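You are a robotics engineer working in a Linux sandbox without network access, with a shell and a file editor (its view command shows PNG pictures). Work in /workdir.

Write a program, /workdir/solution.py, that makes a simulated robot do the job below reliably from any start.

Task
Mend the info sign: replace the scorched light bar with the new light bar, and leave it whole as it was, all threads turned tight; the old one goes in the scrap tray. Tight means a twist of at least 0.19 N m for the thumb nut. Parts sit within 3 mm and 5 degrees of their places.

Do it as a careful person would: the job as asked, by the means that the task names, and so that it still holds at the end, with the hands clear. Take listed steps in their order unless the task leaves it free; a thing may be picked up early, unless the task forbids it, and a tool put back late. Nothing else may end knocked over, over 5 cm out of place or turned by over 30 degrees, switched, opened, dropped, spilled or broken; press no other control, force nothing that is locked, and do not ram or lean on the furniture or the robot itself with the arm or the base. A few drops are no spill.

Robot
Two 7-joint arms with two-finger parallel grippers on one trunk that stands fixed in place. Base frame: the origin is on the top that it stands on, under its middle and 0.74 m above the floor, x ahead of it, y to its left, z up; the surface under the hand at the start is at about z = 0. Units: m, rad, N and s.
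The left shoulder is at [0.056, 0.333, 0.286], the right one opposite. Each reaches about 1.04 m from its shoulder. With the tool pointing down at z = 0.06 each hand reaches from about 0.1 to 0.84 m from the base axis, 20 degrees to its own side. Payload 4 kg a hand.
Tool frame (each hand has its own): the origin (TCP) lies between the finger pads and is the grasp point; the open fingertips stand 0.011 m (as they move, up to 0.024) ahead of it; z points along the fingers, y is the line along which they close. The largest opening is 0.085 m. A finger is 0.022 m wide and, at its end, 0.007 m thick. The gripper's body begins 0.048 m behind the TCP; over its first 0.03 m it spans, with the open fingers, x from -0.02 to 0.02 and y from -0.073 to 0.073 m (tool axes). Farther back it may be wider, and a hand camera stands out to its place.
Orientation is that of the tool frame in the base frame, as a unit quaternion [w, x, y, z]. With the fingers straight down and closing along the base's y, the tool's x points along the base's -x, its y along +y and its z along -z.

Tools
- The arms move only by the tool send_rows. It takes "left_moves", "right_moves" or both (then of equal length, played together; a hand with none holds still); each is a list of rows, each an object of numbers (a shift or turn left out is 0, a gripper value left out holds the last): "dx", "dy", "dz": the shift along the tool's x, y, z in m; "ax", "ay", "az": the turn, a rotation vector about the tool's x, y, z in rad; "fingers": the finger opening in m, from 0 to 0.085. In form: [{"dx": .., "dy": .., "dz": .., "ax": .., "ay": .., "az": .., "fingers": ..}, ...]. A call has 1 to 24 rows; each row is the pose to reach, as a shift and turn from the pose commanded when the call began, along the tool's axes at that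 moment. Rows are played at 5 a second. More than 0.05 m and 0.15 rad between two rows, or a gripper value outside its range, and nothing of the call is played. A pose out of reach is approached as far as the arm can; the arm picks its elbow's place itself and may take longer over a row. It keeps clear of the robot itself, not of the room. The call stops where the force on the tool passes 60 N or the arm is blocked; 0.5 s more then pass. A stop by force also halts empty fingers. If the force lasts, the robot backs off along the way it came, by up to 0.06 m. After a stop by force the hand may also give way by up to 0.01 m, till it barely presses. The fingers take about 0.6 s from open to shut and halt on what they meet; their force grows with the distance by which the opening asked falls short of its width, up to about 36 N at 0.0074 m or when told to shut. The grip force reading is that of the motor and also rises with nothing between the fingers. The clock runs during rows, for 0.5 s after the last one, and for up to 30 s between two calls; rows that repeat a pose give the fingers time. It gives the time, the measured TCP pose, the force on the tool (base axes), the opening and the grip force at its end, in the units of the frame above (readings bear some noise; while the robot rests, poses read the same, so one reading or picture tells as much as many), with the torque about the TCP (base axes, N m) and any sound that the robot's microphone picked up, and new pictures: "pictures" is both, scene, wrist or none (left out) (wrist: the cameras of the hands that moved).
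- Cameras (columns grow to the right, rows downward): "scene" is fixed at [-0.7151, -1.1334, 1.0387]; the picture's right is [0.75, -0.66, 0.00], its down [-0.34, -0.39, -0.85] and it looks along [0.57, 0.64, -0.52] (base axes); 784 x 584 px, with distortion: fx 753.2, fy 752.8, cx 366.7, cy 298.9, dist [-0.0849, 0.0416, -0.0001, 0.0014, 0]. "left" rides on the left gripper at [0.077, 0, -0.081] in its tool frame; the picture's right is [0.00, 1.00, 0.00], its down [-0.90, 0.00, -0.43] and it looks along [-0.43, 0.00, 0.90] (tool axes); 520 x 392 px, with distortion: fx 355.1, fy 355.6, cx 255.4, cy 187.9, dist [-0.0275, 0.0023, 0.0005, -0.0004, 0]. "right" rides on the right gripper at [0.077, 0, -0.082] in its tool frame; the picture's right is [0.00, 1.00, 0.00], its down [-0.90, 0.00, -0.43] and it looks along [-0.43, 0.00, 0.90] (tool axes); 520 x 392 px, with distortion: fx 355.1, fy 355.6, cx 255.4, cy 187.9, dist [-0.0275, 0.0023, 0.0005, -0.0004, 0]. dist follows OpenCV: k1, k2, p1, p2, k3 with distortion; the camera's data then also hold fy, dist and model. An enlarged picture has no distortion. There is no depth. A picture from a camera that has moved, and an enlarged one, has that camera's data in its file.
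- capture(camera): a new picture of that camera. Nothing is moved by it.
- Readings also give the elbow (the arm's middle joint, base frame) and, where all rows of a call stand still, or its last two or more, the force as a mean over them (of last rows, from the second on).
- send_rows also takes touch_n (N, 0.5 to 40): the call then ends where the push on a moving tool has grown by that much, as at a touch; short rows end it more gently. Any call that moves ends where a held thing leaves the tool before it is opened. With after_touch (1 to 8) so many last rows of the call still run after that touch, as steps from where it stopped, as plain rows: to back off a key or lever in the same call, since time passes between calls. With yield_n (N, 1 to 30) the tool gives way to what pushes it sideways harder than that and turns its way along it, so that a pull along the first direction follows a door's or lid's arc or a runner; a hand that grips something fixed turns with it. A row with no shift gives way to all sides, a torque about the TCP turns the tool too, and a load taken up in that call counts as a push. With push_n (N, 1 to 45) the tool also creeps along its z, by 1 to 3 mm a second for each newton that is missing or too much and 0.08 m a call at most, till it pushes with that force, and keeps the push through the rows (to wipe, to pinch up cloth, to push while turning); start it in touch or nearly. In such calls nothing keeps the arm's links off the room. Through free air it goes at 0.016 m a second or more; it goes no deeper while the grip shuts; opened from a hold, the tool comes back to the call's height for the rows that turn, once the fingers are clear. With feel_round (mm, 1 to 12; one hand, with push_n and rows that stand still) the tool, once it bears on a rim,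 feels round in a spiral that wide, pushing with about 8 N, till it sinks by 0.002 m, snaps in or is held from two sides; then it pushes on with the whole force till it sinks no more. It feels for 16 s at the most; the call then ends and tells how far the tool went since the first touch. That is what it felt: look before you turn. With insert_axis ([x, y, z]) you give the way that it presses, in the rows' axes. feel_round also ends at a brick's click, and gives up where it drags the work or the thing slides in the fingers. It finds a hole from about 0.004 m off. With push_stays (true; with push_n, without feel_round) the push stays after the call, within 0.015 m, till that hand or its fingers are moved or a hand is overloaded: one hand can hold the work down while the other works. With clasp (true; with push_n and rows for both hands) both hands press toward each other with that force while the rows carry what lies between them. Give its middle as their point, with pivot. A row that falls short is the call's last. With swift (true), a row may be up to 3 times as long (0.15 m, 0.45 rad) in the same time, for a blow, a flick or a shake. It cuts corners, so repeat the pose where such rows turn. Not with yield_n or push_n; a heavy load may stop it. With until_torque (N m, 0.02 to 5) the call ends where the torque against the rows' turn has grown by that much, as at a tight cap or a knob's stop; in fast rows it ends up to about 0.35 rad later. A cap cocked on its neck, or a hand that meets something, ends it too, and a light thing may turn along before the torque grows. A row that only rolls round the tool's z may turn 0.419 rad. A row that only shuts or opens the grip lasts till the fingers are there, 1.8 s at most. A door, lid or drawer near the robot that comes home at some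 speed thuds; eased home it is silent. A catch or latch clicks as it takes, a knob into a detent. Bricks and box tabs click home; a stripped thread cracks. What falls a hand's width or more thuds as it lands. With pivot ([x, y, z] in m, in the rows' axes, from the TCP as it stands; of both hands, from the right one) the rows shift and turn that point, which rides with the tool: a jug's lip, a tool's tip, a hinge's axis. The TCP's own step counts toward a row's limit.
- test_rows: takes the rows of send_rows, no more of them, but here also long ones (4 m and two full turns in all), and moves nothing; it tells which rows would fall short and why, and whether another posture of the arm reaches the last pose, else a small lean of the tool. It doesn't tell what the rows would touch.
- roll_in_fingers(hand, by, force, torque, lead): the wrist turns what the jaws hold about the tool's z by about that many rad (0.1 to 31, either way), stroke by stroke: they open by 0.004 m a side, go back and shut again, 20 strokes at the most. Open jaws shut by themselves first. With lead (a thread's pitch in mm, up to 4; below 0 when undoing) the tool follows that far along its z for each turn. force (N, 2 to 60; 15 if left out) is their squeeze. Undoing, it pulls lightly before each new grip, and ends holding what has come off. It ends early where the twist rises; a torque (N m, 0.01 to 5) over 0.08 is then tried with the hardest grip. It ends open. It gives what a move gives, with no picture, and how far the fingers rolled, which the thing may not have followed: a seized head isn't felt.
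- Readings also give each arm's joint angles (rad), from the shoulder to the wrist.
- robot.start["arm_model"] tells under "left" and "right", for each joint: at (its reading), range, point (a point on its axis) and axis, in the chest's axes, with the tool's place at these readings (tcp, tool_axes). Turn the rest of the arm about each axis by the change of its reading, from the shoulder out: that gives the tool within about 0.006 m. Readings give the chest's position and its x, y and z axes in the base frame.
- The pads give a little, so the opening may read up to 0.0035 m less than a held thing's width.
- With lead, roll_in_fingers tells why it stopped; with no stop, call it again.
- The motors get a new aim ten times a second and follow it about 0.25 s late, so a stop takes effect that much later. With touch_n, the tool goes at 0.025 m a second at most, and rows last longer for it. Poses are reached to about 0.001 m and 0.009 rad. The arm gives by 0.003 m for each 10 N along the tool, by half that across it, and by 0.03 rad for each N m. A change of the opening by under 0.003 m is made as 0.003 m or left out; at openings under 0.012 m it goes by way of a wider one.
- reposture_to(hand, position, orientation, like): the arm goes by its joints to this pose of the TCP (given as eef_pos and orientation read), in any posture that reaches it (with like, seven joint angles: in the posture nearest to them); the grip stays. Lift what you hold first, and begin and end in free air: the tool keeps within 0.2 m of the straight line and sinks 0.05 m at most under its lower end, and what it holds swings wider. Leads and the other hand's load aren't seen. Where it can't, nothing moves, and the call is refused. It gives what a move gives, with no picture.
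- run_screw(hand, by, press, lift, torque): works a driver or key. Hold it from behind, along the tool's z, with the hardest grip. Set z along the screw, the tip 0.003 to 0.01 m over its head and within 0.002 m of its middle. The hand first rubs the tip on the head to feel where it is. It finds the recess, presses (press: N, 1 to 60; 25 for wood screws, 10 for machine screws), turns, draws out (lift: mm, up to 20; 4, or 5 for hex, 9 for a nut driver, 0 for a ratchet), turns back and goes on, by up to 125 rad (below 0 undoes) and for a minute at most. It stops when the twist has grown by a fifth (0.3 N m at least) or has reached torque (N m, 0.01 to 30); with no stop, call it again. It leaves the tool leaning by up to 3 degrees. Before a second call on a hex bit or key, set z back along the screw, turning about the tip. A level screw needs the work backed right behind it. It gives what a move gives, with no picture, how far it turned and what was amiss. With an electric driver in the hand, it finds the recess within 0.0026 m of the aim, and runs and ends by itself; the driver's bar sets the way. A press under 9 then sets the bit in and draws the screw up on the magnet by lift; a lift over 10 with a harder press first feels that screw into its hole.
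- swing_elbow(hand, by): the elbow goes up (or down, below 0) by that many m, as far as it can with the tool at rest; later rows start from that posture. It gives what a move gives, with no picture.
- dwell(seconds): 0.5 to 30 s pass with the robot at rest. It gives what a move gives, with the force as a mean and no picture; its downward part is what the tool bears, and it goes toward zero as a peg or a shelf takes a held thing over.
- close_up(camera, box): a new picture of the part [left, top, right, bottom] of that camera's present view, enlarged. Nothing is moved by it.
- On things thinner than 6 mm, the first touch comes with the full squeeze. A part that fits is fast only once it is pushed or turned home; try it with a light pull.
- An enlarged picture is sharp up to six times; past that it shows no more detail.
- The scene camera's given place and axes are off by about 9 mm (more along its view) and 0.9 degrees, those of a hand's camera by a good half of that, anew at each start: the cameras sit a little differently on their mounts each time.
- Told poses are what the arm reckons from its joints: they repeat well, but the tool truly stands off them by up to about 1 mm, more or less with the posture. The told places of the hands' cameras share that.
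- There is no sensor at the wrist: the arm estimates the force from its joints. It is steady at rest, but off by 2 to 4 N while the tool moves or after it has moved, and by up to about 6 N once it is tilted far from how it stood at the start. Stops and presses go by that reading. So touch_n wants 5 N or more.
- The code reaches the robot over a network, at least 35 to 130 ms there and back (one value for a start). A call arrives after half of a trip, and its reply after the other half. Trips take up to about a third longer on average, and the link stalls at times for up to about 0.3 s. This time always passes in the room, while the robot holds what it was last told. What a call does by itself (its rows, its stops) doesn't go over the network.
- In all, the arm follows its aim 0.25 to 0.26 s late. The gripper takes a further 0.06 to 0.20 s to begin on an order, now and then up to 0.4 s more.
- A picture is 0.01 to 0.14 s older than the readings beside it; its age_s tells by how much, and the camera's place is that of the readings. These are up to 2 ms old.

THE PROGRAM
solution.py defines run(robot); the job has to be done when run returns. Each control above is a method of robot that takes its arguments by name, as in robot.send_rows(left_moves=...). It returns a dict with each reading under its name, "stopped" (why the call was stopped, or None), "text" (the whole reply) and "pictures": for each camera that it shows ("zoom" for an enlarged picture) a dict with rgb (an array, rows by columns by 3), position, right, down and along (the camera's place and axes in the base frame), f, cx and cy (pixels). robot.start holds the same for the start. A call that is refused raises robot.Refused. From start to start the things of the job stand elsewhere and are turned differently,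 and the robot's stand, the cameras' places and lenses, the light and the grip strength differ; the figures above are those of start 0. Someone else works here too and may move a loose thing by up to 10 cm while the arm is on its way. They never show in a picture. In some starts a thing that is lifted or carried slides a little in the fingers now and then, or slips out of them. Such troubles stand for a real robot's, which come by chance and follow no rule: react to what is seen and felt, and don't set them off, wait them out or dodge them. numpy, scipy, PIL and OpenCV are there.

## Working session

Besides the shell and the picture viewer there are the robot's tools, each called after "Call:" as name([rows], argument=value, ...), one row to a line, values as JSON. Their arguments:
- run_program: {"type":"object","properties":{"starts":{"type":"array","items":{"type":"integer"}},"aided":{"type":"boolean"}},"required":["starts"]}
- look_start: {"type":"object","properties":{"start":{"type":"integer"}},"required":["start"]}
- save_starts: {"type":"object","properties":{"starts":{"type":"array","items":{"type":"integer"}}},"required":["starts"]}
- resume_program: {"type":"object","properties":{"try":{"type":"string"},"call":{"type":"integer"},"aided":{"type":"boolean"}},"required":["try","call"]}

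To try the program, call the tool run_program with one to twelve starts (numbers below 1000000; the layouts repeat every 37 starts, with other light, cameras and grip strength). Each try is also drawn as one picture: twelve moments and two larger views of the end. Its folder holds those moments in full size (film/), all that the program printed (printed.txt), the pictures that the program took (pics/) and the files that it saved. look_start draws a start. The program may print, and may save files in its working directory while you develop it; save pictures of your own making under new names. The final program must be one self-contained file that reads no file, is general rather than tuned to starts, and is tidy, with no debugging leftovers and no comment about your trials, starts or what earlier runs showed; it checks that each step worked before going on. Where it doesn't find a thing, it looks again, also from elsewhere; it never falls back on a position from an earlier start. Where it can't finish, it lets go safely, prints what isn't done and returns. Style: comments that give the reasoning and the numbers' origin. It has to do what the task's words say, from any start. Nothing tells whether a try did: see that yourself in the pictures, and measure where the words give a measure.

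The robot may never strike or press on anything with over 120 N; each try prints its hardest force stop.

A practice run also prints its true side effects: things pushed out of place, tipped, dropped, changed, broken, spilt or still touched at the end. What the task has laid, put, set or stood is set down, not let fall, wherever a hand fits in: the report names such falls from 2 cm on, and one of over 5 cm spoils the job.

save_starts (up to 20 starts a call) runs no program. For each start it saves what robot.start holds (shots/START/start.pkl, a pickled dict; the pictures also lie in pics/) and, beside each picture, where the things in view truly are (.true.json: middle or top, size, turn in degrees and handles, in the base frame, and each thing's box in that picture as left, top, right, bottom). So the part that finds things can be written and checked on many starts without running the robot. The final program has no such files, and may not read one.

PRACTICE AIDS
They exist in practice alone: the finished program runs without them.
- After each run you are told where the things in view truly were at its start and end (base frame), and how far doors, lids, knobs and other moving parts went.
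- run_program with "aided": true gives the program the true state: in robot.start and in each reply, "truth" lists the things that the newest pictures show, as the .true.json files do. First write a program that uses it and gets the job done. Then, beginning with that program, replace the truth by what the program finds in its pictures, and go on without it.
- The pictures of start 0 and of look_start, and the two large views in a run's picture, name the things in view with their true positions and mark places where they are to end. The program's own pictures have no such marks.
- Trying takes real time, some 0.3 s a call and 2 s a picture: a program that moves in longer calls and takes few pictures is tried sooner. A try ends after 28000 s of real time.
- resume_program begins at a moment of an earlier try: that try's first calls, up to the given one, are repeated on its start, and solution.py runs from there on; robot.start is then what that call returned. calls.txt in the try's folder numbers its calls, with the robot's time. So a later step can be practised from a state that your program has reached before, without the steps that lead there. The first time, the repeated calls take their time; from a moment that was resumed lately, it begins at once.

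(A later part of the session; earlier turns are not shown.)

```bash
cd /workdir; cat src/a_geometry.py src/b_shapes.py; cat dev/hooks.py | head -150
```

```text
"""Mends the info sign: swaps its scorched light bar for the new one.

The order of work is the leaflet's: both thumb nuts off, frame off, face out, scorched bar into the
scrap tray, new bar in, face and frame back, both nuts tight.

Each thing has a model of its edges. A search over a map of the bench finds it roughly in the hand
cameras' pictures, and a fit of the edges then gives its pose to about half a millimetre; the closed
sign serves to calibrate the cameras. A part is looked at just before it is gripped, in the fingers,
and after it is let go.

Whatever goes otherwise than planned raises Trouble. The hands are then emptied, what was lost is
searched for and set upright, and the step is tried again.
"""

import contextlib
import functools
import itertools

import cv2
import numpy as np
from scipy.spatial.transform import Rotation

MM = 0.001
DEG = np.pi / 180
UP = np.array([0.0, 0.0, 1.0])


# ---------------------------------------------------------------- geometry
# A pose is a 4 x 4 matrix; lengths are in m, in the base frame unless said otherwise.

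def motion(shift=(0, 0, 0), turn=(0, 0, 0)):
    """The pose that a shift and a rotation vector lead to."""
    pose = np.eye(4)
    pose[:3, :3] = cv2.Rodrigues(np.array(turn, float))[0]
    pose[:3, 3] = shift
    return pose


def level(x, y, z=0.0, yaw=0.0):
    """A pose that is turned round the vertical only."""
    return motion((x, y, z), (0, 0, yaw))


def inverse(pose):
    back = np.eye(4)
    back[:3, :3] = pose[:3, :3].T
    back[:3, 3] = -pose[:3, :3].T @ pose[:3, 3]
    return back


def apply(pose, points):
    return np.asarray(points, float) @ pose[:3, :3].T + pose[:3, 3]


def shifted(pose, by):
    return motion(by) @ pose


def raised(pose, height):
    return shifted(pose, height * UP)


def step_between(start, end):
    """Shift and rotation vector that lead from one pose to another, in the first one's axes."""
    step = inverse(start) @ end
    return np.r_[step[:3, 3], Rotation.from_matrix(step[:3, :3]).as_rotvec()]


def yaw_of(pose):
    return np.arctan2(pose[1, 0] - pose[0, 1], pose[0, 0] + pose[1, 1])


def tilt_of(pose):
    return np.arccos(np.clip(pose[2, 2], -1, 1))


def wrap(angle):
    return (angle + np.pi) % (2 * np.pi) - np.pi


def length(vector):
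    return np.linalg.norm(vector, axis=-1)


# ---------------------------------------------------------------- the parts
# Sizes were measured in the hand cameras' pictures. A part's origin lies under its middle, at
# the height of its underside; x runs along its length, and the dot of the "i" is towards +y.

RED, GREEN, BLUE, WARMTH, REDNESS, BRASS = range(6)    # the channels in which edges are sought

RIM_Z = 0.040           # top of the housing's rim and lugs: the frame lies here
FACE_Z = 0.036          # the face lies in a recess, flush with the rim
SLOT_Z = 0.005          # the bars lie on the housing's floor
CRADLE_TOP = 0.0075     # over that floor: low walls hold a bar's ends
SLOT_YS = (-0.046, 0.0, 0.046)
STUD_X, STUD_TOP = 0.145, 0.054    # the threaded studs stand on the housing's lugs
EAR = 0.005             # thickness of the frame's ears, on which the nuts bear
RAIL_Y, RAIL_WIDTH, RAIL_TOP = 0.0785, 0.013, 0.013
NUT_RADIUS, NUT_HEIGHT = 0.0125, 0.016
BAR = np.array([0.18, 0.018, 0.015])    # length, width, height
LED_PITCH = 0.022
LED_XS = (np.arange(8) - 3.5) * LED_PITCH
TRAY_FLOOR, TRAY_TOP = 0.004, 0.028
SHEET_WIDTH, SHEET_TOP = 0.42, 0.265
SHEET_LEAN, SHEET_FOOT = 0.135, 0.195    # how far the leaflet's top and its prop lie behind its foot


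def rectangle(half_x, half_y, x=0.0, y=0.0):
    return np.array([(-1, -1), (1, -1), (1, 1), (-1, 1), (-1, -1)]) * (half_x, half_y) + (x, y)


def circle(radius, x=0.0, y=0.0):
    angles = np.linspace(0, 2 * np.pi, 73)
    return radius * np.c_[np.cos(angles), np.sin(angles)] + (x, y)


def along(path, gap):
    """Evenly spaced points on a path, and its direction at each."""
    path = np.asarray(path, float)
    legs = np.diff(path, axis=0)
    marks = np.r_[0, np.cumsum(length(legs))]
    count = max(1, round(marks[-1] / gap))
    places = (np.arange(count) + 0.5) * marks[-1] / count
    leg = np.searchsorted(marks, places) - 1
    ways = legs[leg] / length(legs[leg])[:, None]
    return path[leg] + ways * (places - marks[leg])[:, None], ways


def outline(path, low, high, channel, sign, gap=0.004):
    """Points along an edge: x, y, outward normal, heights of the wall's foot and top, the channel
    that shows the edge, and whether the inside (left of the path) is higher (+1) or lower in it."""
    points, ways = along(path, gap)
    return np.c_[points, ways[:, 1], -ways[:, 0], np.tile((low, high, channel, sign), (len(points), 1))]


def both_ends(edges):
    """Edges together with their twins, turned by half a turn."""
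    return np.r_[edges, edges * (-1, -1, -1, -1, 1, 1, 1, 1)]


def box(half_x, half_y, low, high, x=0.0, y=0.0):
    return [(x - half_x, y - half_y, low), (x + half_x, y + half_y, high)]


class Shape:
    """What a part looks like: its edges, and boxes that stand for its body. `turn` is the angle
    after which it looks the same again. `freedom` holds a fit back in those of the six directions
    that its edges tell badly, and `slack` widens the tolerance for an outline that is only rough."""

    def __init__(self, edges, boxes, turn=2 * np.pi, freedom=(1, 1, 1, 1, 1, 1), slack=1):
        self.edges = np.vstack([np.zeros((0, 8)), *edges])
        self.boxes = np.array(boxes, float).reshape(-1, 2, 3)
        self.turn, self.freedom, self.slack = turn, np.array(freedom), slack
        self.size = tuple(self.boxes.ravel())

    def at(self, pose):
        """The same shape at a level pose, in which it is turned little or end for end."""
        edges, turn = self.edges.copy(), level(0, 0, 0, yaw_of(pose))[:2, :2]
        edges[:, :2] = edges[:, :2] @ turn.T + pose[:2, 3]
        edges[:, 2:4] = edges[:, 2:4] @ turn.T
        edges[:, 4:6] += pose[2, 3]
        return Shape([edges], np.sort(self.boxes * (*np.sign(np.diag(turn)), 1), 1) + pose[:3, 3])

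    def corners(self):
        return np.array([corner for low, high in self.boxes for corner in itertools.product(*zip(low, high))])

    def __add__(self, other):
        return Shape([self.edges, other.edges], np.r_[self.boxes, other.boxes])

    def seen_from(self, eye):
        """The outline's points, their directions, and their channels and signs. A wall that faces
        the eye is bounded by its foot, one that faces away by its top."""
        edges = self.edges
        facing = np.sum((eye[:2] - edges[:, :2]) * edges[:, 2:4], 1) > 0
        return (np.c_[edges[:, :2], np.where(facing, edges[:, 4], edges[:, 5])],
                np.c_[-edges[:, 3], edges[:, 2], np.zeros(len(edges))], edges[:, 6:])


class Drum(Shape):
    """A convex shape: from any side, its outline is the hull of its two rims."""

    def seen_from(self, eye):
        rims = np.r_[self.edges[:, [0, 1, 4]], self.edges[:, [0, 1, 5]]]
        turned = Rotation.align_vectors([UP], [eye])[0].apply(rims)
        image = turned[:, :2] / (length(eye) - turned[:, 2:])
        hull = cv2.convexHull(image.astype(np.float32), returnPoints=False).ravel()
        points, ways = along(rims[np.r_[hull, hull[0]]], 0.002)
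        return points, ways, np.tile(self.edges[0, 6:], (len(points), 1))


# The frame's corners are bevelled, which shortens its walls by about 0.4 mm at either end.
FRAME = Shape(
    [outline(rectangle(0.1119, 0.0719)[::-1], 0.0005, 0.0127, RED, -1),
     both_ends(outline([(0.125, 0.022), (0.125, 0.085), (-0.125, 0.085), (-0.125, 0.022)],
                       0.0005, 0.0127, RED, -1)),
     both_ends(outline([(0.130, -0.018), (0.160, -0.018), (0.160, 0.018), (0.130, 0.018)],
                       0.0005, 0.0048, RED, -1))],
    [box(0.125, 0.0065, 0, RAIL_TOP, y=y) for y in (-RAIL_Y, RAIL_Y)]
    + [box(0.0065, 0.085, 0, RAIL_TOP, x=x) for x in (-0.1185, 0.1185)]
    + [box(0.0175, 0.018, 0, EAR, x=x) for x in (-0.1425, 0.1425)])
FACE = Shape(
    [outline(circle(0.064), 0.004, 0.004, RED, -1),
     outline(rectangle(0.0108, 0.0298, y=-0.015), 0.004, 0.0215, RED, 1),
     outline(circle(0.0119, y=0.036), 0.004, 0.0215, RED, 1)],
    [box(0.1215, 0.0815, 0, 0.004), box(0.011, 0.030, 0.004, 0.0215, y=-0.015),
     box(0.009, 0.009, 0.004, 0.0215, y=0.036)])
# The nut's top has a chamfer, so its outline lies a little lower. Its edge shifts by a pixel with
# what lies behind it, and one view tells neither its height nor its tilt.
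NUT = Drum([outline(circle(NUT_RADIUS), 0, NUT_HEIGHT - 0.0006, BRASS, 1, gap=0.0015)],
           [box(0.009, 0.009, 0, NUT_HEIGHT)], turn=0, freedom=(1, 1, 0.25, 0.01, 0.01, 0.001), slack=1.5)
SIGN = FRAME.at(level(0, 0, RIM_Z)) + FACE.at(level(0, 0, FACE_Z))
# The housing's bright walls mirror the bench, so its outline is always that of its top.
HOUSING = Shape(
    [both_ends(outline([(0.125, 0.022), (0.125, 0.085), (-0.125, 0.085), (-0.125, 0.022)],
                       RIM_Z, RIM_Z, WARMTH, -1)),
     both_ends(outline([(0.130, -0.018), (0.1596, -0.018), (0.1596, 0.018), (0.130, 0.018)],
                       0.0396, 0.0396, WARMTH, -1))],
    [box(0.003, 0.085, 0, RIM_Z, x=x) for x in (-0.122, 0.122)]
    + [box(0.125, 0.003, 0, RIM_Z, y=y) for y in (-0.082, 0.082)]
    + [box(0.017, 0.018, 0, 0.0396, x=x) for x in (-0.1425, 0.1425)])
CRADLES = Shape(
    [both_ends(outline([(0.070, -0.0126), (0.0936, -0.0126), (0.0936, 0.0126), (0.070, 0.0126),
                        (0.070, 0.0096), (0.0906, 0.0096), (0.0906, -0.0096), (0.070, -0.0096),
                        (0.070, -0.0126)], 0, CRADLE_TOP, RED, -1, gap=0.002))],
    [box(0.011, 0.0015, 0, 0.007, x=x, y=y) for x in (-0.082, 0.082) for y in (-0.0111, 0.0111)]
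    + [box(0.0015, 0.0126, 0, 0.007, x=x) for x in (-0.0921, 0.0921)])
# A bar's walls mirror their surroundings, but its white top stands out everywhere.
bar_outline = functools.partial(outline, low=BAR[2], high=BAR[2], channel=BLUE)
bar_shape = functools.partial(Shape, boxes=[box(*BAR[:2] / 2, 0, BAR[2])], turn=np.pi,
                              freedom=(1, 1, 1, 0.05, 1, 1))
NEW_BAR = bar_shape([bar_outline(rectangle(0.0894, 0.0084), sign=1, gap=0.006)]
                    + [bar_outline(rectangle(0.0036, 0.0037, x=x), sign=-1, gap=0.0036) for x in LED_XS])
# Of the scorched bar only the ends are white; the burn lies between them, and the diodes are dark.
OLD_BAR = bar_shape([both_ends(np.vstack([
    bar_outline([(0.066, -0.0085), (0.0897, -0.0085), (0.0897, 0.0085), (0.066, 0.0085)], sign=1),
    bar_outline([(0.075, -0.0037), (0.0806, -0.0037), (0.0806, 0.0037), (0.075, 0.0037)], sign=-1, gap=0.002),
    bar_outline(rectangle(0.0036, 0.0038, x=LED_XS[-2]), sign=-1, gap=0.0036, channel=RED),
    bar_outline([(-0.0715, -0.0035), (-0.067, -0.0057), (-0.0617, -0.0074),
                 (0.0617, -0.0074), (0.067, -0.0057), (0.0715, -0.0035)], sign=-1)]))])
# A bar on its side or back shows bare metal, which is mostly brighter than what lies beside it.
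# Either way it is within 1.5 mm of a square rod. That does for gripping it and for a search from
# afar; a close view needs the true width of the face, less its bevels.
ROD = BAR[1:].mean()
BARE_BAR, *BARE_FACES = [
    bar_shape([outline(rectangle(0.0895, width / 2), height, height, BLUE, 1)], slack=1.5)
    for width, height in ((ROD, ROD), (0.0143, BAR[1]), (0.0173, BAR[2]))]
# The tray narrows under its rim, so the foot of a wall looks higher than it is.
TRAY = Shape([both_ends(outline(side, 0.006, TRAY_TOP - MM, REDNESS, 1, gap=0.005))
              for side in ([(-0.11, -0.0545), (0.11, -0.0545)], [(0.1195, -0.045), (0.1195, 0.045)])],
             [box(0.0015, 0.054, 0, TRAY_TOP - MM, x=x) for x in (-0.118, 0.118)]
             + [box(0.119, 0.0015, 0, TRAY_TOP - MM, y=y) for y in (-0.053, 0.053)],
             turn=np.pi, freedom=(1, 1, 0.005, 0.005, 0.005, 1), slack=2)
# The leaflet is an A3 sheet that leans back towards +y; its origin is the middle of its foot. It is
# brighter than all round it, but only its colour tells its edge from the lines printed on it.
SHEET_EDGES = np.vstack(
    [outline([(-SHEET_WIDTH / 2, 0), (SHEET_WIDTH / 2, 0)], 0, 0, BLUE, 1, gap=0.01),
     outline([(SHEET_WIDTH / 2, SHEET_LEAN), (-SHEET_WIDTH / 2, SHEET_LEAN)], SHEET_TOP, SHEET_TOP,
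             BLUE, 1, gap=0.01)]
    + [outline([(side * SHEET_WIDTH / 2, share * SHEET_LEAN + side * y) for y in (-MM, MM)],
               share * SHEET_TOP, share * SHEET_TOP, BLUE, 1)
       for side in (-1, 1) for share in np.linspace(0.02, 0.98, 25)])
LEAFLET = Shape([SHEET_EDGES, [(*edge[:6], WARMTH, -1) for edge in SHEET_EDGES]], [], slack=2)


# ================================================================ development hooks
import pickle as _pk, os as _os, time as _time, traceback as _tb
np.set_printoptions(precision=2, suppress=True, linewidth=200)
_log = open('log.txt', 'w', buffering=1); _rec = open('rec.pkl', 'wb'); _S = dict(n=0, t=0, truth=[], k=0, job=None)
def _say(*a): print('%4d %6.1f' % (_S['n'], _S['t']), *a, file=_log)
def _fmt(T):
    if T[2, 2] < 0: T = T @ np.diag([-1., 1, -1, 1])
    return '(%.1f %.1f %.1f | %.2f %.2f %.2f)' % (*T[:3, 3] * 1000, T[2, 1] / DEG, -T[2, 0] / DEG, yaw_of(T) / DEG)
class _Proxy:
    def __init__(s, r): s.r = r; s.start = r.start; s.Refused = r.Refused
    def __getattr__(s, name):
        def call(**k):
            try: r = getattr(s.r, name)(**k)
            except s.r.Refused as e: _S['n'] += 1; _say('REFUSED', name, e, k); raise
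            _S['n'] += 1; _S['t'] = r.get('time_s', _S['t'])
            if r.get('truth'): t = r['truth']; _S['truth'] = t['things'] if isinstance(t, dict) else t
            if name in ('capture', 'close_up'): return r
            h = k.get('hand') or ('left' if 'left_moves' in k else 'right'); rows = k.get(h + '_moves')
            w, x, y, z = r[h + '_orientation']; T = motion(r[h + '_eef_pos'], Rotation.from_quat([x, y, z, w]).as_rotvec())
            extra = [l for l in r['text'].split('\n') if l and 'joints allow' not in l and not l.startswith(('stopped in', 'left_', 'right_', 'chest', 'time_s', 'truth'))]
            _say('   ', h[0].upper(), name[:4], '' if not rows else '%dx%s' % (len(rows), {a: round(b, 4) for a, b in rows[-1].items() if abs(b) > 5e-5 or a == 'fingers'}),
                 {a: b for a, b in k.items() if a not in ('left_moves', 'right_moves', 'hand', 'position', 'orientation', 'like')} or '', '->', _fmt(T), 'F', np.array(r[h + '_contact_force']), 'Tz', r[h + '_wrist_torque'][2], 'w', r[h + '_grip_width'],
                 'q', np.array(r[h + '_joint angles']), ('STOP ' + r['stopped'][:110]) if r['stopped'] else '', ('TEXT %s' % extra) if extra else '')
            return r
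        return call
def _draw(view, things, others):
    im = cv2.resize(np.clip(view.rgb * view.camera.gain * 255, 0, 255).astype(np.uint8), None, fx=1.5, fy=1.5, interpolation=cv2.INTER_CUBIC)
    for t in things:
        P, px, n, ch, sg = visible_edges(view, t, others)
        if len(P):
            d, st = find_edges(view, px, n, ch, sg, 2 * t.shape.slack)
            for p, dd, ss in zip(px, d, st):
                cv2.circle(im, tuple(np.round(((p + .5) * 1.5 - .5) * 16).astype(int).tolist()), 16, (0, 255, 0) if ss > FAINT and abs(dd) < 1.2 * t.shape.slack else (255, 0, 0), -1, cv2.LINE_AA, 4)
    return im[:, :, ::-1]
_look = Arm.look
def _look2(s):
    v = _look(s); v.n = _S['n']; _S['last'] = v
    _pk.dump(('view', v.n, s.name, dict(told=v.told, focal=v.focal, centre=v.centre, dist=v.dist, tool=v.tool, opening=v.opening, truth=_S['truth'])), _rec); _rec.flush()
    return v
Arm.look = _look2
_NAMES = {'sign': 'sign housing', 'frame': 'sign frame', 'face': 'sign face', 'new bar': 'new light bar', 'scorched bar': 'scorched light bar'}
def _true(name, pose):
    c = [t for t in _S['truth'] if t['name'] == _NAMES.get(name, name) and 'centre' in t]
    if not c: return ''
    t = min(c, key=lambda t: length(t['centre'] - pose[:3, 3])); return 'TRUE %s z%s y%s t%s' % (np.round(np.array(t['centre'][:2]) * 1000), round(t['foot_top_z'][0] * 1000), t['yaw'], t['tilt'])
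_fit = fit; _fits = []
def fit(thing, views, spread=LYING, reach=12, others=(), calibrate=False):
    start = thing.pose; _fit(thing, views, spread, reach, others, calibrate); _fits.append((thing, start, views, spread, others))
    if calibrate: _say('calibrate', len(views), _fmt(thing.pose), 's%.2f n%d' % (thing.support, thing.shown), 'mount', step_between(np.eye(4), views[0].camera.mount) * ([1000] * 3 + [1 / DEG] * 3), _true('sign', thing.pose))
    return thing
_os.makedirs('ov', exist_ok=True)
def _report(tag, name):
    if not _fits: return
    t, start, views, spread, others = max(_fits, key=lambda f: merit(f[0])); k = len(_fits); _fits.clear(); v = views[-1]
    _say(tag, name, _fmt(t.pose), 'd', step_between(start, t.pose) * ([1000] * 3 + [1 / DEG] * 3), 's%.2f n%d' % (t.support, t.shown), 'fits', k, _true(name, t.pose))
    cv2.imwrite('ov/%04d_%s_%s.jpg' % (v.n, tag, name.replace(' ', '')), _draw(v, [t], others), [cv2.IMWRITE_JPEG_QUALITY, 80])
    _pk.dump(('fit', tag, name, dict(edges=t.shape.edges.astype('f4'), boxes=t.shape.boxes, start=start, pose=t.pose, views=[w.n for w in views], spread=spread, support=t.support, seen=t.shown, mount=v.camera.mount, gain=v.camera.gain, others=[(o.shape.boxes, o.pose) for o in others])), _rec); _rec.flush()
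def _wrap(name, namer=None):
    f = getattr(Job, name)
    def g(s, *a, **k):
        if namer: _fits.clear()
        else: _say('==', name, *[getattr(x, 'name', '') for x in a])
        try: r = f(s, *a, **k)
        except Trouble as e:
            if not getattr(e, 'said', 0): e.said = 1; _say('TROUBLE', e)
            raise
        except Exception as e:
            if not getattr(e, 'said', 0): e.said = 1; _say('TROUBLE CRASH', _tb.format_exc())
            raise
        finally:
            if namer: _report(name, namer(*a))
        if not namer and r is not None:
            _say('  ', name, '=', *[getattr(x, 'name', None) or (_fmt(x) if np.shape(x) == (4, 4) else round(float(x), 4) if np.isscalar(x) else '') for x in (r if isinstance(r, (tuple, list)) else [r])])
        return r
    setattr(Job, name, g)
_wrap('measure', lambda t, *a: t.name); _wrap('check_hold', lambda a, *v: a.load.name if a.load else '')
for _n in 'get_bearings make_room calibrate identify find tell_bars_apart choose close_in lift lower ease_in let_go put_down park_load take_out scrap fit_in plan_strokes is_loose unscrew start_thread run_down twist_borne screw_on withdraw turn_nut turn_bar hand_over reach_in dredge find_sign draw_sign draw_out'.split():
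    if hasattr(Job, _n): _wrap(_n)
_refit = Job.refit
def _refit2(s, thing, views, spread, start=None, reach=12):
    if reach != 12: _fits.clear()
    r = _refit(s, thing, views, spread, start, reach)
    if reach != 12: _report('close', thing.name)
    return r
Job.refit = _refit2
_guesses = Job.guesses
def _guesses2(s, *a, **k):
    r = _guesses(s, *a, **k); _say('guesses', *['%s%s s%.2f n%d' % ('bare' * (t.shape is BARE_BAR), _fmt(t.pose), t.support, t.shown) for t in r]); return r
Job.guesses = _guesses2
def _wrapr(name):
    f = getattr(Job, name)
    def g(s, thing, guess, views):
        r = f(s, thing, guess, views); _say(name, _fmt(r.pose), 'tilt %.0f z-axis' % (tilt_of(r.pose) / DEG), r.pose[:3, 2], 's%.2f n%d' % (r.support, r.shown), _true(thing.name, r.pose))
        cv2.imwrite('ov/%04d_%s.jpg' % (_S['n'], name), _draw(_S['last'], [r], s.things(thing)), [cv2.IMWRITE_JPEG_QUALITY, 80]); return r
    setattr(Job, name, g)
_wrapr('recognise_nut'); _wrapr('recognise_bar')
_tb0 = top_brightness
def top_brightness(pose, views):
    r = _tb0(pose, views); _say('top_brightness %.2f' % r, pose[:3, 2]); return r
_cand = likeliest
def likeliest(*a, **k):
    t = _cand(*a, **k); _say('likeliest', '%s s%.2f n%d' % (_fmt(t.pose), t.support, t.shown)); return t
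def _state(job):
    things = {n: (t.pose, t.rest, t.lost, getattr(t, 'inside', None), getattr(t, 'seat', None)) for n, t in enumerate([job.sign, job.tray, *job.parts])}
    return dict(things=things, leaflet=job.room.leaflet and job.room.leaflet.pose, lay_by=job.lay_by and job.lay_by.pose, berth=job.berth, bench=None if job.bench is None else np.packbits(job.bench),
                arms=[(a.camera.mount, a.camera.gain, a.pose, a.joints, a.opening) for a in job.arms])
_carry = Job.carry_out
def _carry2(s, step):
    _S['job'] = s; _S['k'] += 1
    if _S['k'] <= _RESUME.get('k', 0) - 1: return True
    if _S['k'] > max(_RESUME.get('until', 99), _RESUME.get('k', 0), _RESUME.get('at', 0)): return True
    if _S['k'] == _RESUME.get('k'):
        st = _RESUME['state']; s.room.leaflet = Thing(LEAFLET, st['leaflet']); s.lay_by = Thing(FRAME, st['lay_by']); s.home = s.berth = st['berth']; s.bench = np.unpackbits(st['bench'])[:BENCH.xy[..., 0].size].reshape(BENCH.xy.shape[:2]) > 0
        for n, t in enumerate([s.sign, s.tray, *s.parts]): t.pose, t.rest, t.lost, t.inside, t.seat = st['things'][n]
        for a, x in zip(s.arms, st['arms']): a.camera.mount, a.camera.gain, a.pose, a.joints, a.opening = x
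    _say('#### step', _S['k'], 'cpu %.0f' % _time.process_time()); _pk.dump(_state(s), open('state_%d.pkl' % _S['k'], 'wb'))
    if _S['k'] == _RESUME.get('k', _RESUME.get('at')) and _RESUME.get('exp'): exec(_RESUME['exp'], dict(globals(), job=s))
    if _S['k'] > _RESUME.get('until', 99): return True
    r = _carry(s, step)
    if _S['k'] == 1 and s.bench is not None: cv2.imwrite('bench.png', s.bench.T[::-1, ::-1].astype(np.uint8) * 255)
    return r
Job.carry_out = _carry2
_cmd = Arm.command
def _cmd2(s, call, **k):
    plan = _S.get('slips')
    if plan and s.load and not _S.get('in_slip'):
        p = s.load; job = _S['job']
        key = (p.name, _S['k'])
        if key in plan and p.shape.edges.size and s.lowest_point() > 0.055:
            plan[key] -= 1
            if plan[key] < 0:
                del plan[key]; _S['in_slip'] = 1; rng = _S['rng']; pose = s.pose
                try:
                    s.load = None
                    tilt = rng.uniform(-1, 1, 3) * (0.42, 0.2, 0.1); way = np.r_[rng.uniform(-0.04, 0.04, 2), -0.015, tilt]
                    _say('FORCED SLIP', p.name, _fmt(p.pose), way)
                    rows = [dict(zip(ROW_KEYS, (way * i / 4).tolist())) for i in range(1, 5)]
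                    rows[1]['fingers'] = 0.06
                    s.send(rows + [{**rows[-1], 'fingers': 0.06}] * 3 + [{**rows[-1], 'fingers': 0.0}]); s.slide(pose); s.load = p
                finally: _S['in_slip'] = 0
    return _cmd(s, call, **k)
Arm.command = _cmd2
_run = run
TRIES = 6
def run(robot):
    if 'multi' in _RESUME: _RESUME.update(min(_RESUME['multi'], key=lambda m: abs(m[0] - robot.start['time_s']))[1]); print('t', robot.start['time_s'], 'call', _RESUME['call'])
    p = _Proxy(robot); _S['n'] = _RESUME.get('call', 0)
    rng = _S['rng'] = np.random.default_rng(_RESUME.get('seed', 0) + (0 if _RESUME.get('k') else int(np.sum(robot.start['pictures']['left']['rgb'][100], dtype=int))))
```

```bash
cd /workdir; ls runs | grep -E '^07[34]'; python dev/inside.py '073_*' 2>&1 | tail -30
```

```text
073_start256
073_start257
073_start258
073_start259
073_start260
073_start261
073_start262
073_start263
073_start264
073_start265
073_start266
073_start267
074_start268
074_start269
074_start270
074_start271
074_start272
074_start273
074_start274
074_start275
074_start276
074_start277
074_start278
074_start279
```

```bash
cd /workdir; cat dev/inside.py; cat dev/ends.py; ls runs/073_start256; cat runs/073_start267/printed.txt | cut -c1-250 | head -60
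```

```text
"inside.py RUNGLOB...: per run, the last picture that shows many diodes -> dev/m.jpg"
import sys,glob,numpy as np,cv2,os
def diodes(im):
    f=im.astype(np.float32); b,g,r=cv2.split(f); y=((np.minimum(r,g)-b)/(g+1)>0.42)&(g>90)
    n,lab,st,c=cv2.connectedComponentsWithStats(y.astype(np.uint8)); k=0
    for i in range(1,n):
        x,yy,w,h,a=st[i]
        if 20<a<900 and max(w,h)<2.2*min(w,h):
            ring=f[max(yy-4,0):yy+h+4,max(x-4,0):x+w+4]; m=ring[...,0]>0.75*ring[...,1]
            k+= m.mean()>0.35 and np.median(ring[...,0][m])>120
    return k
T=[]
for d in sorted(sum((glob.glob('/workdir/runs/'+g) for g in sys.argv[1:]),[])):
    fs=sorted(glob.glob(d+'/pics/*_left.png')+glob.glob(d+'/pics/*_right.png'),key=lambda f:int(os.path.basename(f).split('_')[0]))
    cs=[diodes(cv2.imread(f)) for f in fs]; good=[i for i,c in enumerate(cs) if c>=max(cs)-3]
    f=fs[good[-1]]; im=cv2.resize(cv2.imread(f),(312,235),interpolation=cv2.INTER_AREA)
    cv2.putText(im,'%s #%s'%(d.split('start')[-1],os.path.basename(f).split('_')[0]),(4,228),0,.55,(0,0,255),2); T.append(im)
while len(T)%6: T.append(0*T[0])
cv2.imwrite('/workdir/dev/m.jpg',np.vstack([np.hstack(T[i:i+6]) for i in range(0,len(T),6)]),[1,88])
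"ends.py RUNGLOB: per run, the last pictures of each nut and the open sign with its new bar -> dev/m.jpg"
import sys,glob,json,re,numpy as np,cv2,os
rows=[]
for d in sorted(glob.glob('/workdir/runs/'+sys.argv[1])):
    fs=sorted(glob.glob(d+'/pics/*_left.png')+glob.glob(d+'/pics/*_right.png'),key=lambda f:int(os.path.basename(f).split('_')[0]))
    ns=[int(os.path.basename(f).split('_')[0]) for f in fs]
    ends=[i-1 for i in range(1,len(ns)) if ns[i]-ns[i-1]>38]   # picture before a long spell of strokes
    after=[i+2 for i in ends][-2:]
    ims=[cv2.imread(f) for f in fs]
    # the open sign: most yellow diode pixels
    def yel(im):
        h=cv2.cvtColor(im,cv2.COLOR_BGR2HSV); m=((h[...,0]>20)&(h[...,0]<35)&(h[...,1]>70)&(h[...,2]>150)).astype(np.uint8)
        n,_,st,_=cv2.connectedComponentsWithStats(m); return int(((st[1:,4]>25)&(st[1:,4]<500)).sum())
    lo=ends[1] if len(ends)>3 else 0
    k=max(range(lo,ends[-2]),key=lambda i:(min(yel(ims[i]),24),i))
    row=[]
    for i in [k]+after:
        im=cv2.resize(ims[min(i,len(ims)-1)],(300,226),interpolation=cv2.INTER_AREA); cv2.putText(im,'%s #%d'%(d.split('start')[-1],ns[min(i,len(ns)-1)]),(4,16),0,.55,(0,0,255),2); row.append(im)
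    rows.append(np.hstack(row))
if len(rows)%2: rows.append(0*rows[0])
cv2.imwrite('/workdir/dev/m.jpg',np.vstack([np.hstack(rows[i:i+2]) for i in range(0,len(rows),2)]),[1,88])
calls.txt
film
film.png
pics
printed.txt
solution.py
Setback: the scorched bar slipped out of the fingers.
Setback: no hand can bring the scorched bar to its place.
Setback: no hand can bring the scorched bar to its place.
Setback: no hand can bring the scorched bar to its place.
Setback: no hand can bring the scorched bar to its place.
Setback: no hand can bring the scorched bar to its place.
Setback: no hand can bring the scorched bar to its place.
Setback: no hand can bring the scorched bar to its place.
Not done: put the scorched bar in the tray; fit the new bar; check a good bar; check a good bar; fit the face; fit the frame; screw a thumb nut tight; screw a thumb nut tight; put the sign back where it stood; clear the hands.
```

```bash
cd /workdir; python dev/inside.py '073_*'; cp dev/m.jpg dev/m2.jpg; python dev/ends.py '073_start2[56][0-689]'; ls -la dev/m.jpg dev/m2.jpg
```

```text
-rw-r--r-- 1 agent agent 387738 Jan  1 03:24 dev/m.jpg
-rw-r--r-- 1 agent agent 191107 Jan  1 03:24 dev/m2.jpg
```

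View /workdir/dev/m2.jpg

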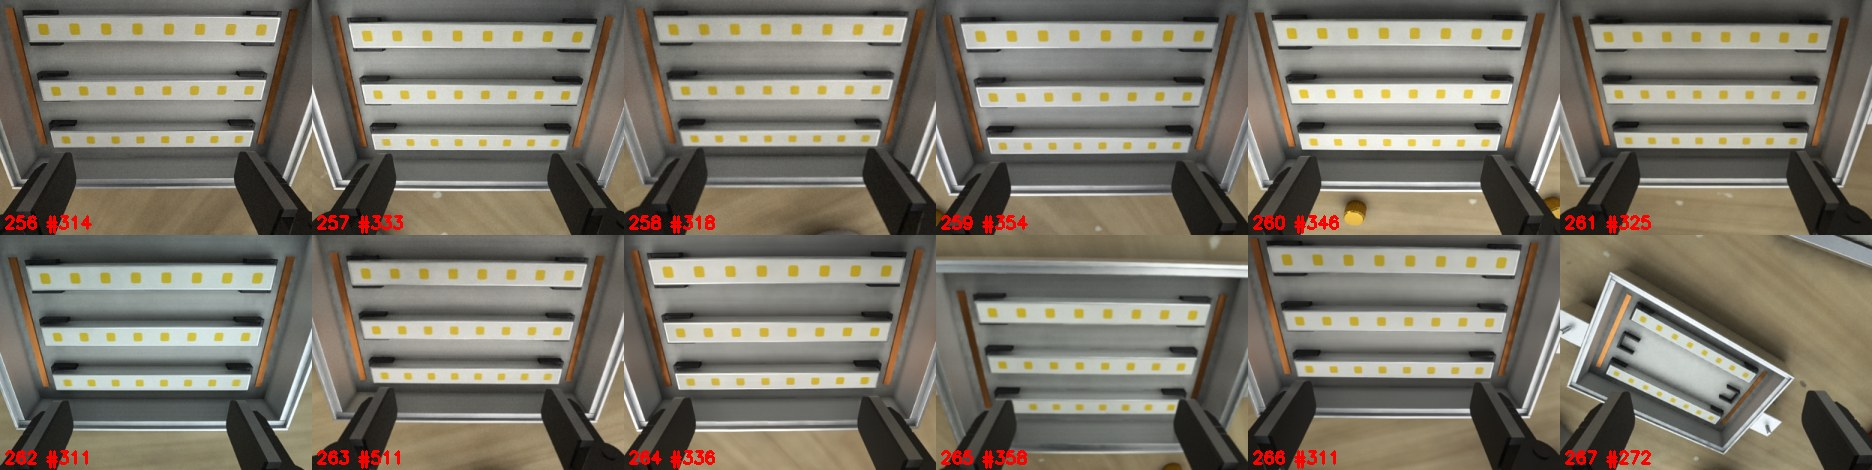

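View /workdir/dev/m.jpg

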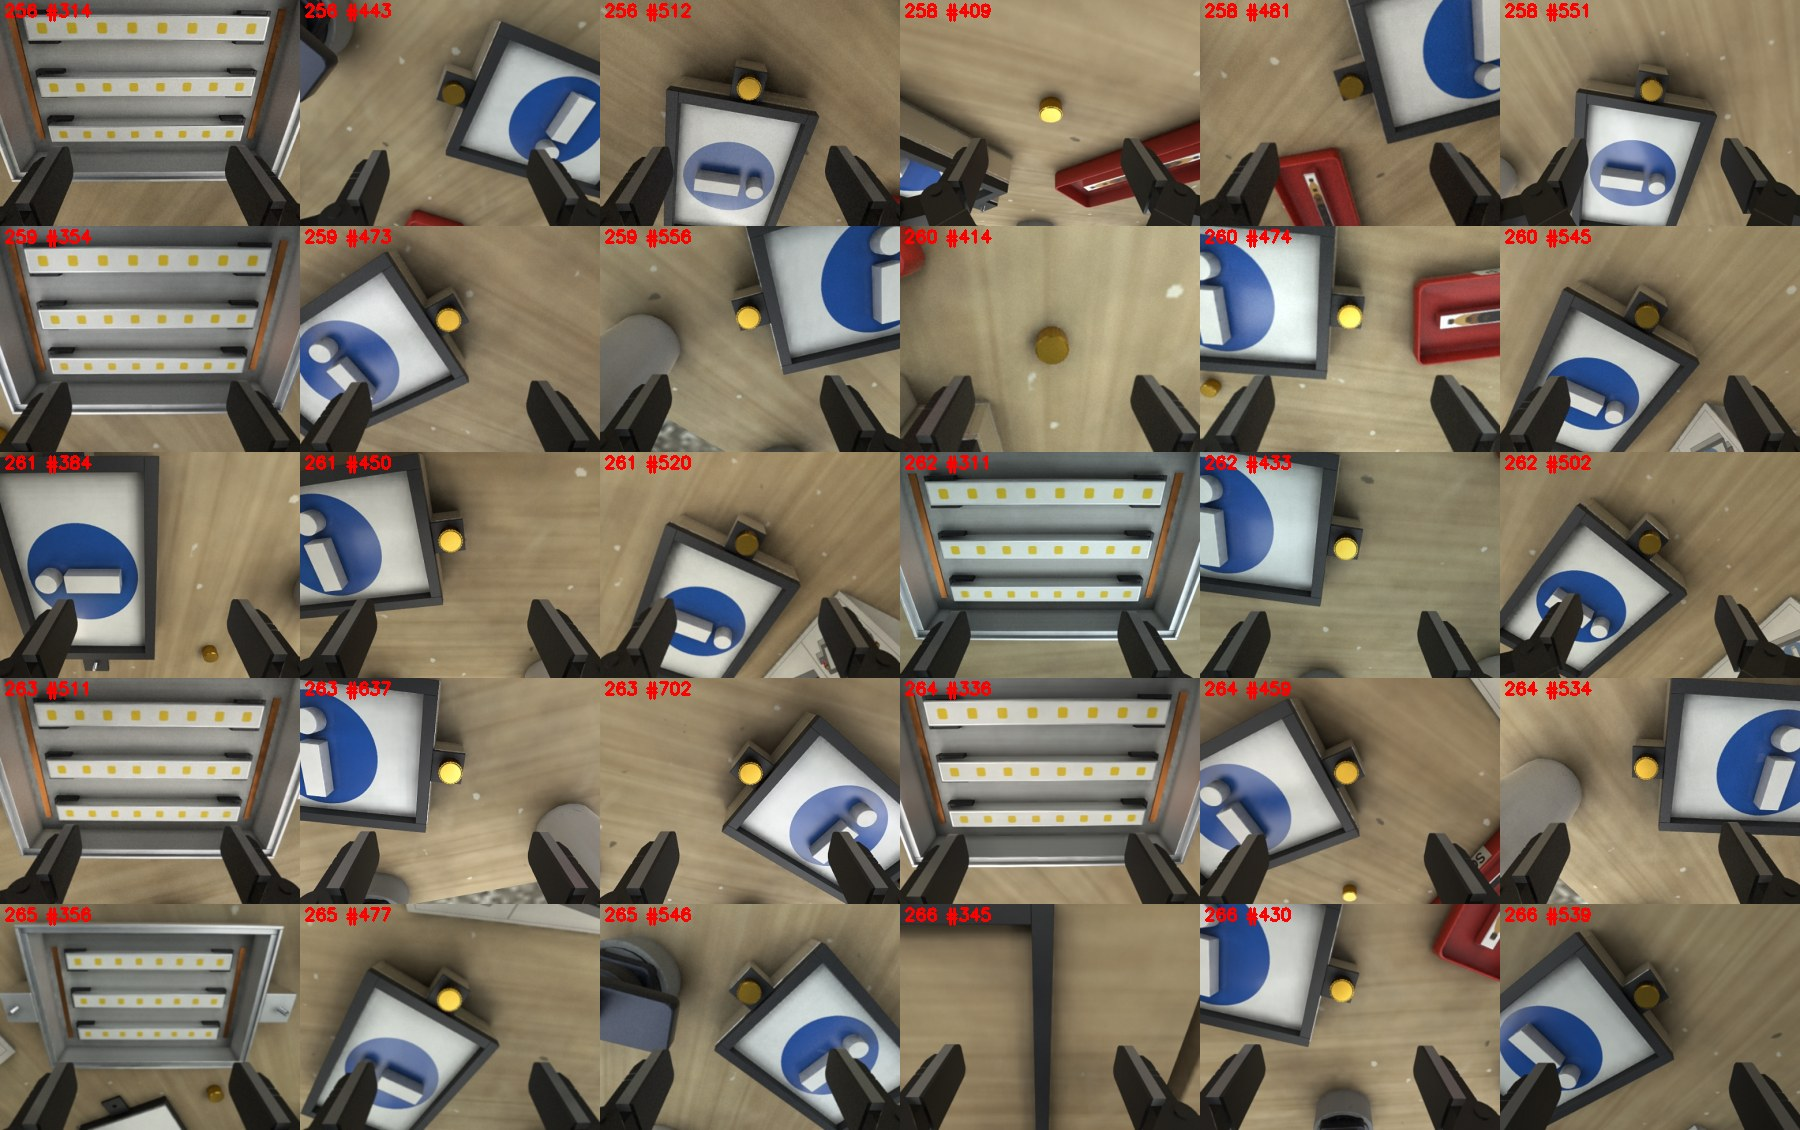

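```bash
cd /workdir; cat dev/fake.py | head -60; cat dev/ed.py; ls runs/074_start268; grep -n "SHOVED\|draw_out\|TROUBLE" runs/074_start2*/log.txt | cut -c1-150 | head -80
```

```text
"kinematics-only dry run of the job on all layouts"
from lib import *
from plan import layouts
LAY=layouts(); np.set_printoptions(precision=2,suppress=True,linewidth=200)
class Fake:
    class Refused(Exception): pass
    def __init__(s,d): s.start=d; s.t=0; s.notes=[]; s.width=0.025; s.job=None
    def arm(s,n): return s.job.arms[n=='right']
    def reply(s,a,T,q,w,stopped=None):
        x,y,z,ww=Rotation.from_matrix(T[:3,:3]).as_quat(); n=a.name
        return {n+'_eef_pos':T[:3,3],n+'_orientation':[ww,x,y,z],n+'_joint angles':q,n+'_contact_force':[0,0,0],n+'_wrist_torque':[0,0,s.t*0.3],n+'_grip_width':w,'stopped':stopped}
    def reposture_to(s,hand,position,orientation,like):
        a=s.arm(hand); w,x,y,z=orientation; s.t+=abs(np.array(like)-a.joints).max()/0.33+1
        return s.reply(a,motion(position,Rotation.from_quat([x,y,z,w]).as_rotvec()),like,a.opening)
    def swing_elbow(s,hand,by):
        a=s.arm(hand); return s.reply(a,a.pose,a.postures(a.pose)[0],a.opening)
    def send_rows(s,left_moves=None,right_moves=None,**o):
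        a=s.arm('left' if left_moves else 'right'); rows=left_moves or right_moves; w=a.opening; assert len(rows)<=24; s.t+=0.2*len(rows)+0.5
        for r in rows:
            v=[r.get(k,0) for k in ROW_KEYS]; T=a.pose@motion(v[:3],v[3:]); w=r.get('fingers',w) or s.width
            q=a.postures(T)[0]
            if (JOINT_ENDS-abs(q)).min()<0 or q[3]<0.03: s.t>6 and s.notes.append(f'LIMIT {a.name} {q}')
        st=None
        if o.get('touch_n')==6: T=raised(T,0.015+(0.006 if a.load.shape is NUT and T[2,3]>0.05 else 0)); st='touch'
        return s.reply(a,T,a.postures(T)[0],w,st)
Arm.look=lambda s:None
import lib; _G=Job.lower.__globals__; _G['visible_edges']=lambda *a:[[]]
_route=Arm.route
def route(s,g):
    try: r=_route(s,g)
    except Trouble:
        print('route',s.name,fmt(s.pose),fmt(g),s.joints,s.postures(g),'load',s.load and fmt(s.load.pose),'leaf',fmt(s.room.leaflet.pose))
        balls=hand_balls(s.opening)
        if s.load: c=apply(s.hold,s.load.shape.corners()); balls=np.r_[balls,np.c_[c,np.zeros(len(c))]]
        print(1000*s.clearance(np.linspace(s.joints,s.postures(g)[0],20),balls,s.other.joints,floor=0.068)); raise
    if len(r)>2: s.robot.notes.append(f'via{len(r)-2}')
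    return r
Arm.route=route
class J(Job):
    def get_bearings(s):
        [s.survey(0.45) for _ in range(3 if s.st==0 else 1)]; T=s.truth
        P=lambda n: level(*T[n]['centre'][:2],0,T[n]['yaw']*DEG)
        s.room.leaflet=Thing(LEAFLET,P('repair leaflet')@level(0,-0.0965))
        s.move_sign(P('sign housing')); s.tray.pose=P('scrap tray'); s.new_bar.pose=P('new light bar') if 'new light bar' in T else level(0.155,-0.609,0,-70*DEG)
        for a in s.arms[::-1]:
            c=s.sign.pose[:3,3]+RIM_Z*UP; n=(len(s.look_round(c,0.32,3,[a])),len(s.look_round(c,0.15,3,[a])))
            if n!=(3,3): s.r.notes.append(f'cal {a.name} {n}')
        x,y=np.moveaxis(BENCH.xy,-1,0)
        s.bench=((x>0)&(y>-0.29)&(y<0.45)) if s.st==11 else ((x>0)&(y>s.sign.pose[1,3]-0.78)&(y<max(0.42,s.sign.pose[1,3]+0.41)))
        s.bench&=apply(inverse(s.room.leaflet.pose),BENCH.points())[...,1]<0.09
        for t in (s.tray,s.new_bar):
            if not s.look_at(t.pose[:3,3],0.2): s.r.notes.append('NOLOOK '+t.name)
        s.berth=s.choose_berth()
        if s.berth is not s.sign.pose: s.r.notes.append('BERTH '+fmt(s.berth))
    def measure(s,t,v,hampered=False): pass
    def check_hold(s,a,v): pass
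    def is_loose(s,a): return a.load is None
    def twist_borne(s,*a): super().twist_borne(*a); return 1
    def refit(s,t,*a,**k): t.support=1; return t
    def tell_bars_apart(s):
def sub(f,a,b,n=1):
    f='/workdir/src/'+{'a':'a_geometry','b':'b_shapes','c':'c_vision','d':'d_arm','e':'e_job'}[f]+'.py' if len(f)==1 else f
    s=open(f).read(); assert s.count(a)>=1,(f,a); assert n==0 or s.count(a)==1,('ambiguous',f,a); open(f,'w').write(s.replace(a,b))
def between(f,a,b,new):
    f='/workdir/src/'+{'a':'a_geometry','b':'b_shapes','c':'c_vision','d':'d_arm','e':'e_job'}[f]+'.py' if len(f)==1 else f
    s=open(f).read(); i=s.index(a); j=s.index(b,i+1) if b else len(s); open(f,'w').write(s[:i]+new+s[j:])
bench.png
calls.txt
film
film.png
log.txt
ov
pics
printed.txt
rec.pkl
solution.py
state_1.pkl
state_2.pkl
state_3.pkl
state_4.pkl
runs/074_start268/log.txt:164: 141  376.4 SHOVED nut at leaflet
runs/074_start268/log.txt:181: 155  406.9 == draw_out thumb nut
runs/074_start268/log.txt:206: 177  459.7 == draw_out thumb nut
runs/074_start268/log.txt:232: 200  514.9 == draw_out thumb nut
runs/074_start268/log.txt:261: 224  582.8 TROUBLE the thumb nut is out of the left hand's reach
runs/074_start268/log.txt:262: 224  582.8 EXPTROUBLE the thumb nut is out of the left hand's reach
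runs/074_start268/log.txt:270: 228  586.6 TROUBLE the thumb nut is out of the left hand's reach
runs/074_start268/log.txt:271: 228  586.6 EXPTROUBLE the thumb nut is out of the left hand's reach
runs/074_start268/log.txt:277: 230  587.9 TROUBLE the thumb nut is out of the left hand's reach
runs/074_start268/log.txt:278: 230  587.9 EXPTROUBLE the thumb nut is out of the left hand's reach
runs/074_start268/log.txt:317: 260  647.7 SHOVED bar at leaflet
runs/074_start268/log.txt:346: 288  733.4 == draw_out new bar
runs/074_start268/log.txt:377: 318  826.5 == draw_out new bar
runs/074_start268/log.txt:408: 348  919.1 == draw_out new bar
runs/074_start268/log.txt:439: 378 1010.2 == draw_out new bar
runs/074_start268/log.txt:470: 408 1102.6 == draw_out new bar
runs/074_start268/log.txt:501: 438 1193.7 == draw_out new bar
runs/074_start268/log.txt:508: 444 1211.7 EXPTROUBLE the new bar can't be set upright
runs/074_start268/log.txt:534: 469 1287.1 == draw_out new bar
runs/074_start268/log.txt:565: 499 1380.3 == draw_out new bar
runs/074_start268/log.txt:596: 529 1474.2 == draw_out new bar
runs/074_start268/log.txt:627: 559 1566.7 == draw_out new bar
runs/074_start268/log.txt:658: 589 1659.7 == draw_out new bar
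runs/074_start268/log.txt:689: 619 1751.7 == draw_out new bar
runs/074_start268/log.txt:696: 625 1770.1 EXPTROUBLE the new bar can't be set upright
runs/074_start268/log.txt:722: 650 1845.4 == draw_out new bar
runs/074_start268/log.txt:753: 680 1938.1 == draw_out new bar
runs/074_start268/log.txt:784: 710 2030.3 == draw_out new bar
runs/074_start268/log.txt:815: 740 2124.6 == draw_out new bar
runs/074_start268/log.txt:846: 770 2216.5 == draw_out new bar
runs/074_start268/log.txt:877: 800 2309.4 == draw_out new bar
runs/074_start268/log.txt:878: 800 2309.4 TROUBLE no hand gets at the new bar as it lies
runs/074_start268/log.txt:879: 800 2309.4 EXPTROUBLE no hand gets at the new bar as it lies
runs/074_start269/log.txt:163: 139  370.4 SHOVED nut at leaflet
runs/074_start269/log.txt:179: 154  406.3 == draw_out thumb nut
runs/074_start269/log.txt:238: 202  502.9 TROUBLE the new bar isn't where it was
runs/074_start270/log.txt:156: 131  361.5 SHOVED nut at leaflet
runs/074_start270/log.txt:173: 147  403.6 == draw_out thumb nut
runs/074_start270/log.txt:308: 263  638.3 SHOVED bar at leaflet
runs/074_start270/log.txt:333: 288  708.9 == draw_out new bar
runs/074_start270/log.txt:364: 319  795.0 == draw_out new bar
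runs/074_start270/log.txt:365: 319  795.0 TROUBLE no hand gets at the new bar as it lies
runs/074_start270/log.txt:366: 319  795.0 EXPTROUBLE no hand gets at the new bar as it lies
runs/074_start270/log.txt:369: 319  795.0 EXPTROUBLE there is no room to lay the new bar aside
runs/074_start270/log.txt:372: 319  795.0 EXPTROUBLE there is no room to lay the new bar aside
runs/074_start271/log.txt:153: 131  337.5 SHOVED nut at leaflet
runs/074_start271/log.txt:178: 155  409.5 == draw_out thumb nut
runs/074_start271/log.txt:208: 184  497.1 == draw_out thumb nut
runs/074_start271/log.txt:239: 214  587.4 == draw_out thumb nut
runs/074_start271/log.txt:269: 243  674.6 == draw_out thumb nut
runs/074_start271/log.txt:300: 273  766.6 == draw_out thumb nut
runs/074_start271/log.txt:500: 448 1158.2 SHOVED side bar at leaflet
runs/074_start271/log.txt:520: 468 1212.7 == draw_out new bar
runs/074_start271/log.txt:545: 493 1285.4 == draw_out new bar
runs/074_start271/log.txt:585: 530 1385.6 TROUBLE the new bar wasn't found
runs/074_start271/log.txt:651: 594 1498.9 TROUBLE the new bar wasn't found
runs/074_start271/log.txt:652: 594 1498.9 EXPTROUBLE the new bar wasn't found
runs/074_start271/log.txt:694: 633 1609.1 TROUBLE the new bar wasn't found
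runs/074_start271/log.txt:779: 715 1769.2 TROUBLE the new bar wasn't found
runs/074_start271/log.txt:780: 715 1769.2 EXPTROUBLE the new bar wasn't found
runs/074_start271/log.txt:812: 744 1854.3 TROUBLE the new bar wasn't found
runs/074_start271/log.txt:895: 823 2001.1 TROUBLE the new bar wasn't found
runs/074_start271/log.txt:896: 823 2001.1 EXPTROUBLE the new bar wasn't found
runs/074_start272/log.txt:165: 143  372.1 SHOVED nut at leaflet
runs/074_start272/log.txt:185: 162  420.4 == draw_out thumb nut
runs/074_start272/log.txt:214: 190  491.2 == draw_out thumb nut
runs/074_start272/log.txt:355: 312  738.5 SHOVED bar at wall
runs/074_start272/log.txt:385: 342  810.4 == draw_out new bar
runs/074_start272/log.txt:428: 387  921.4 == draw_out new bar
runs/074_start272/log.txt:474: 435 1040.9 == draw_out new bar
runs/074_start272/log.txt:521: 484 1158.4 == draw_out new bar
runs/074_start272/log.txt:570: 535 1276.6 == draw_out new bar
runs/074_start272/log.txt:619: 586 1395.3 == draw_out new bar
runs/074_start272/log.txt:629: 595 1418.8 EXPTROUBLE the new bar can't be set upright
runs/074_start272/log.txt:670: 638 1515.5 == draw_out new bar
runs/074_start272/log.txt:719: 689 1634.0 == draw_out new bar
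runs/074_start272/log.txt:769: 741 1753.6 == draw_out new bar
runs/074_start272/log.txt:817: 791 1871.8 == draw_out new bar
runs/074_start272/log.txt:866: 842 1991.2 == draw_out new bar
runs/074_start272/log.txt:917: 895 2112.4 == draw_out new bar
```

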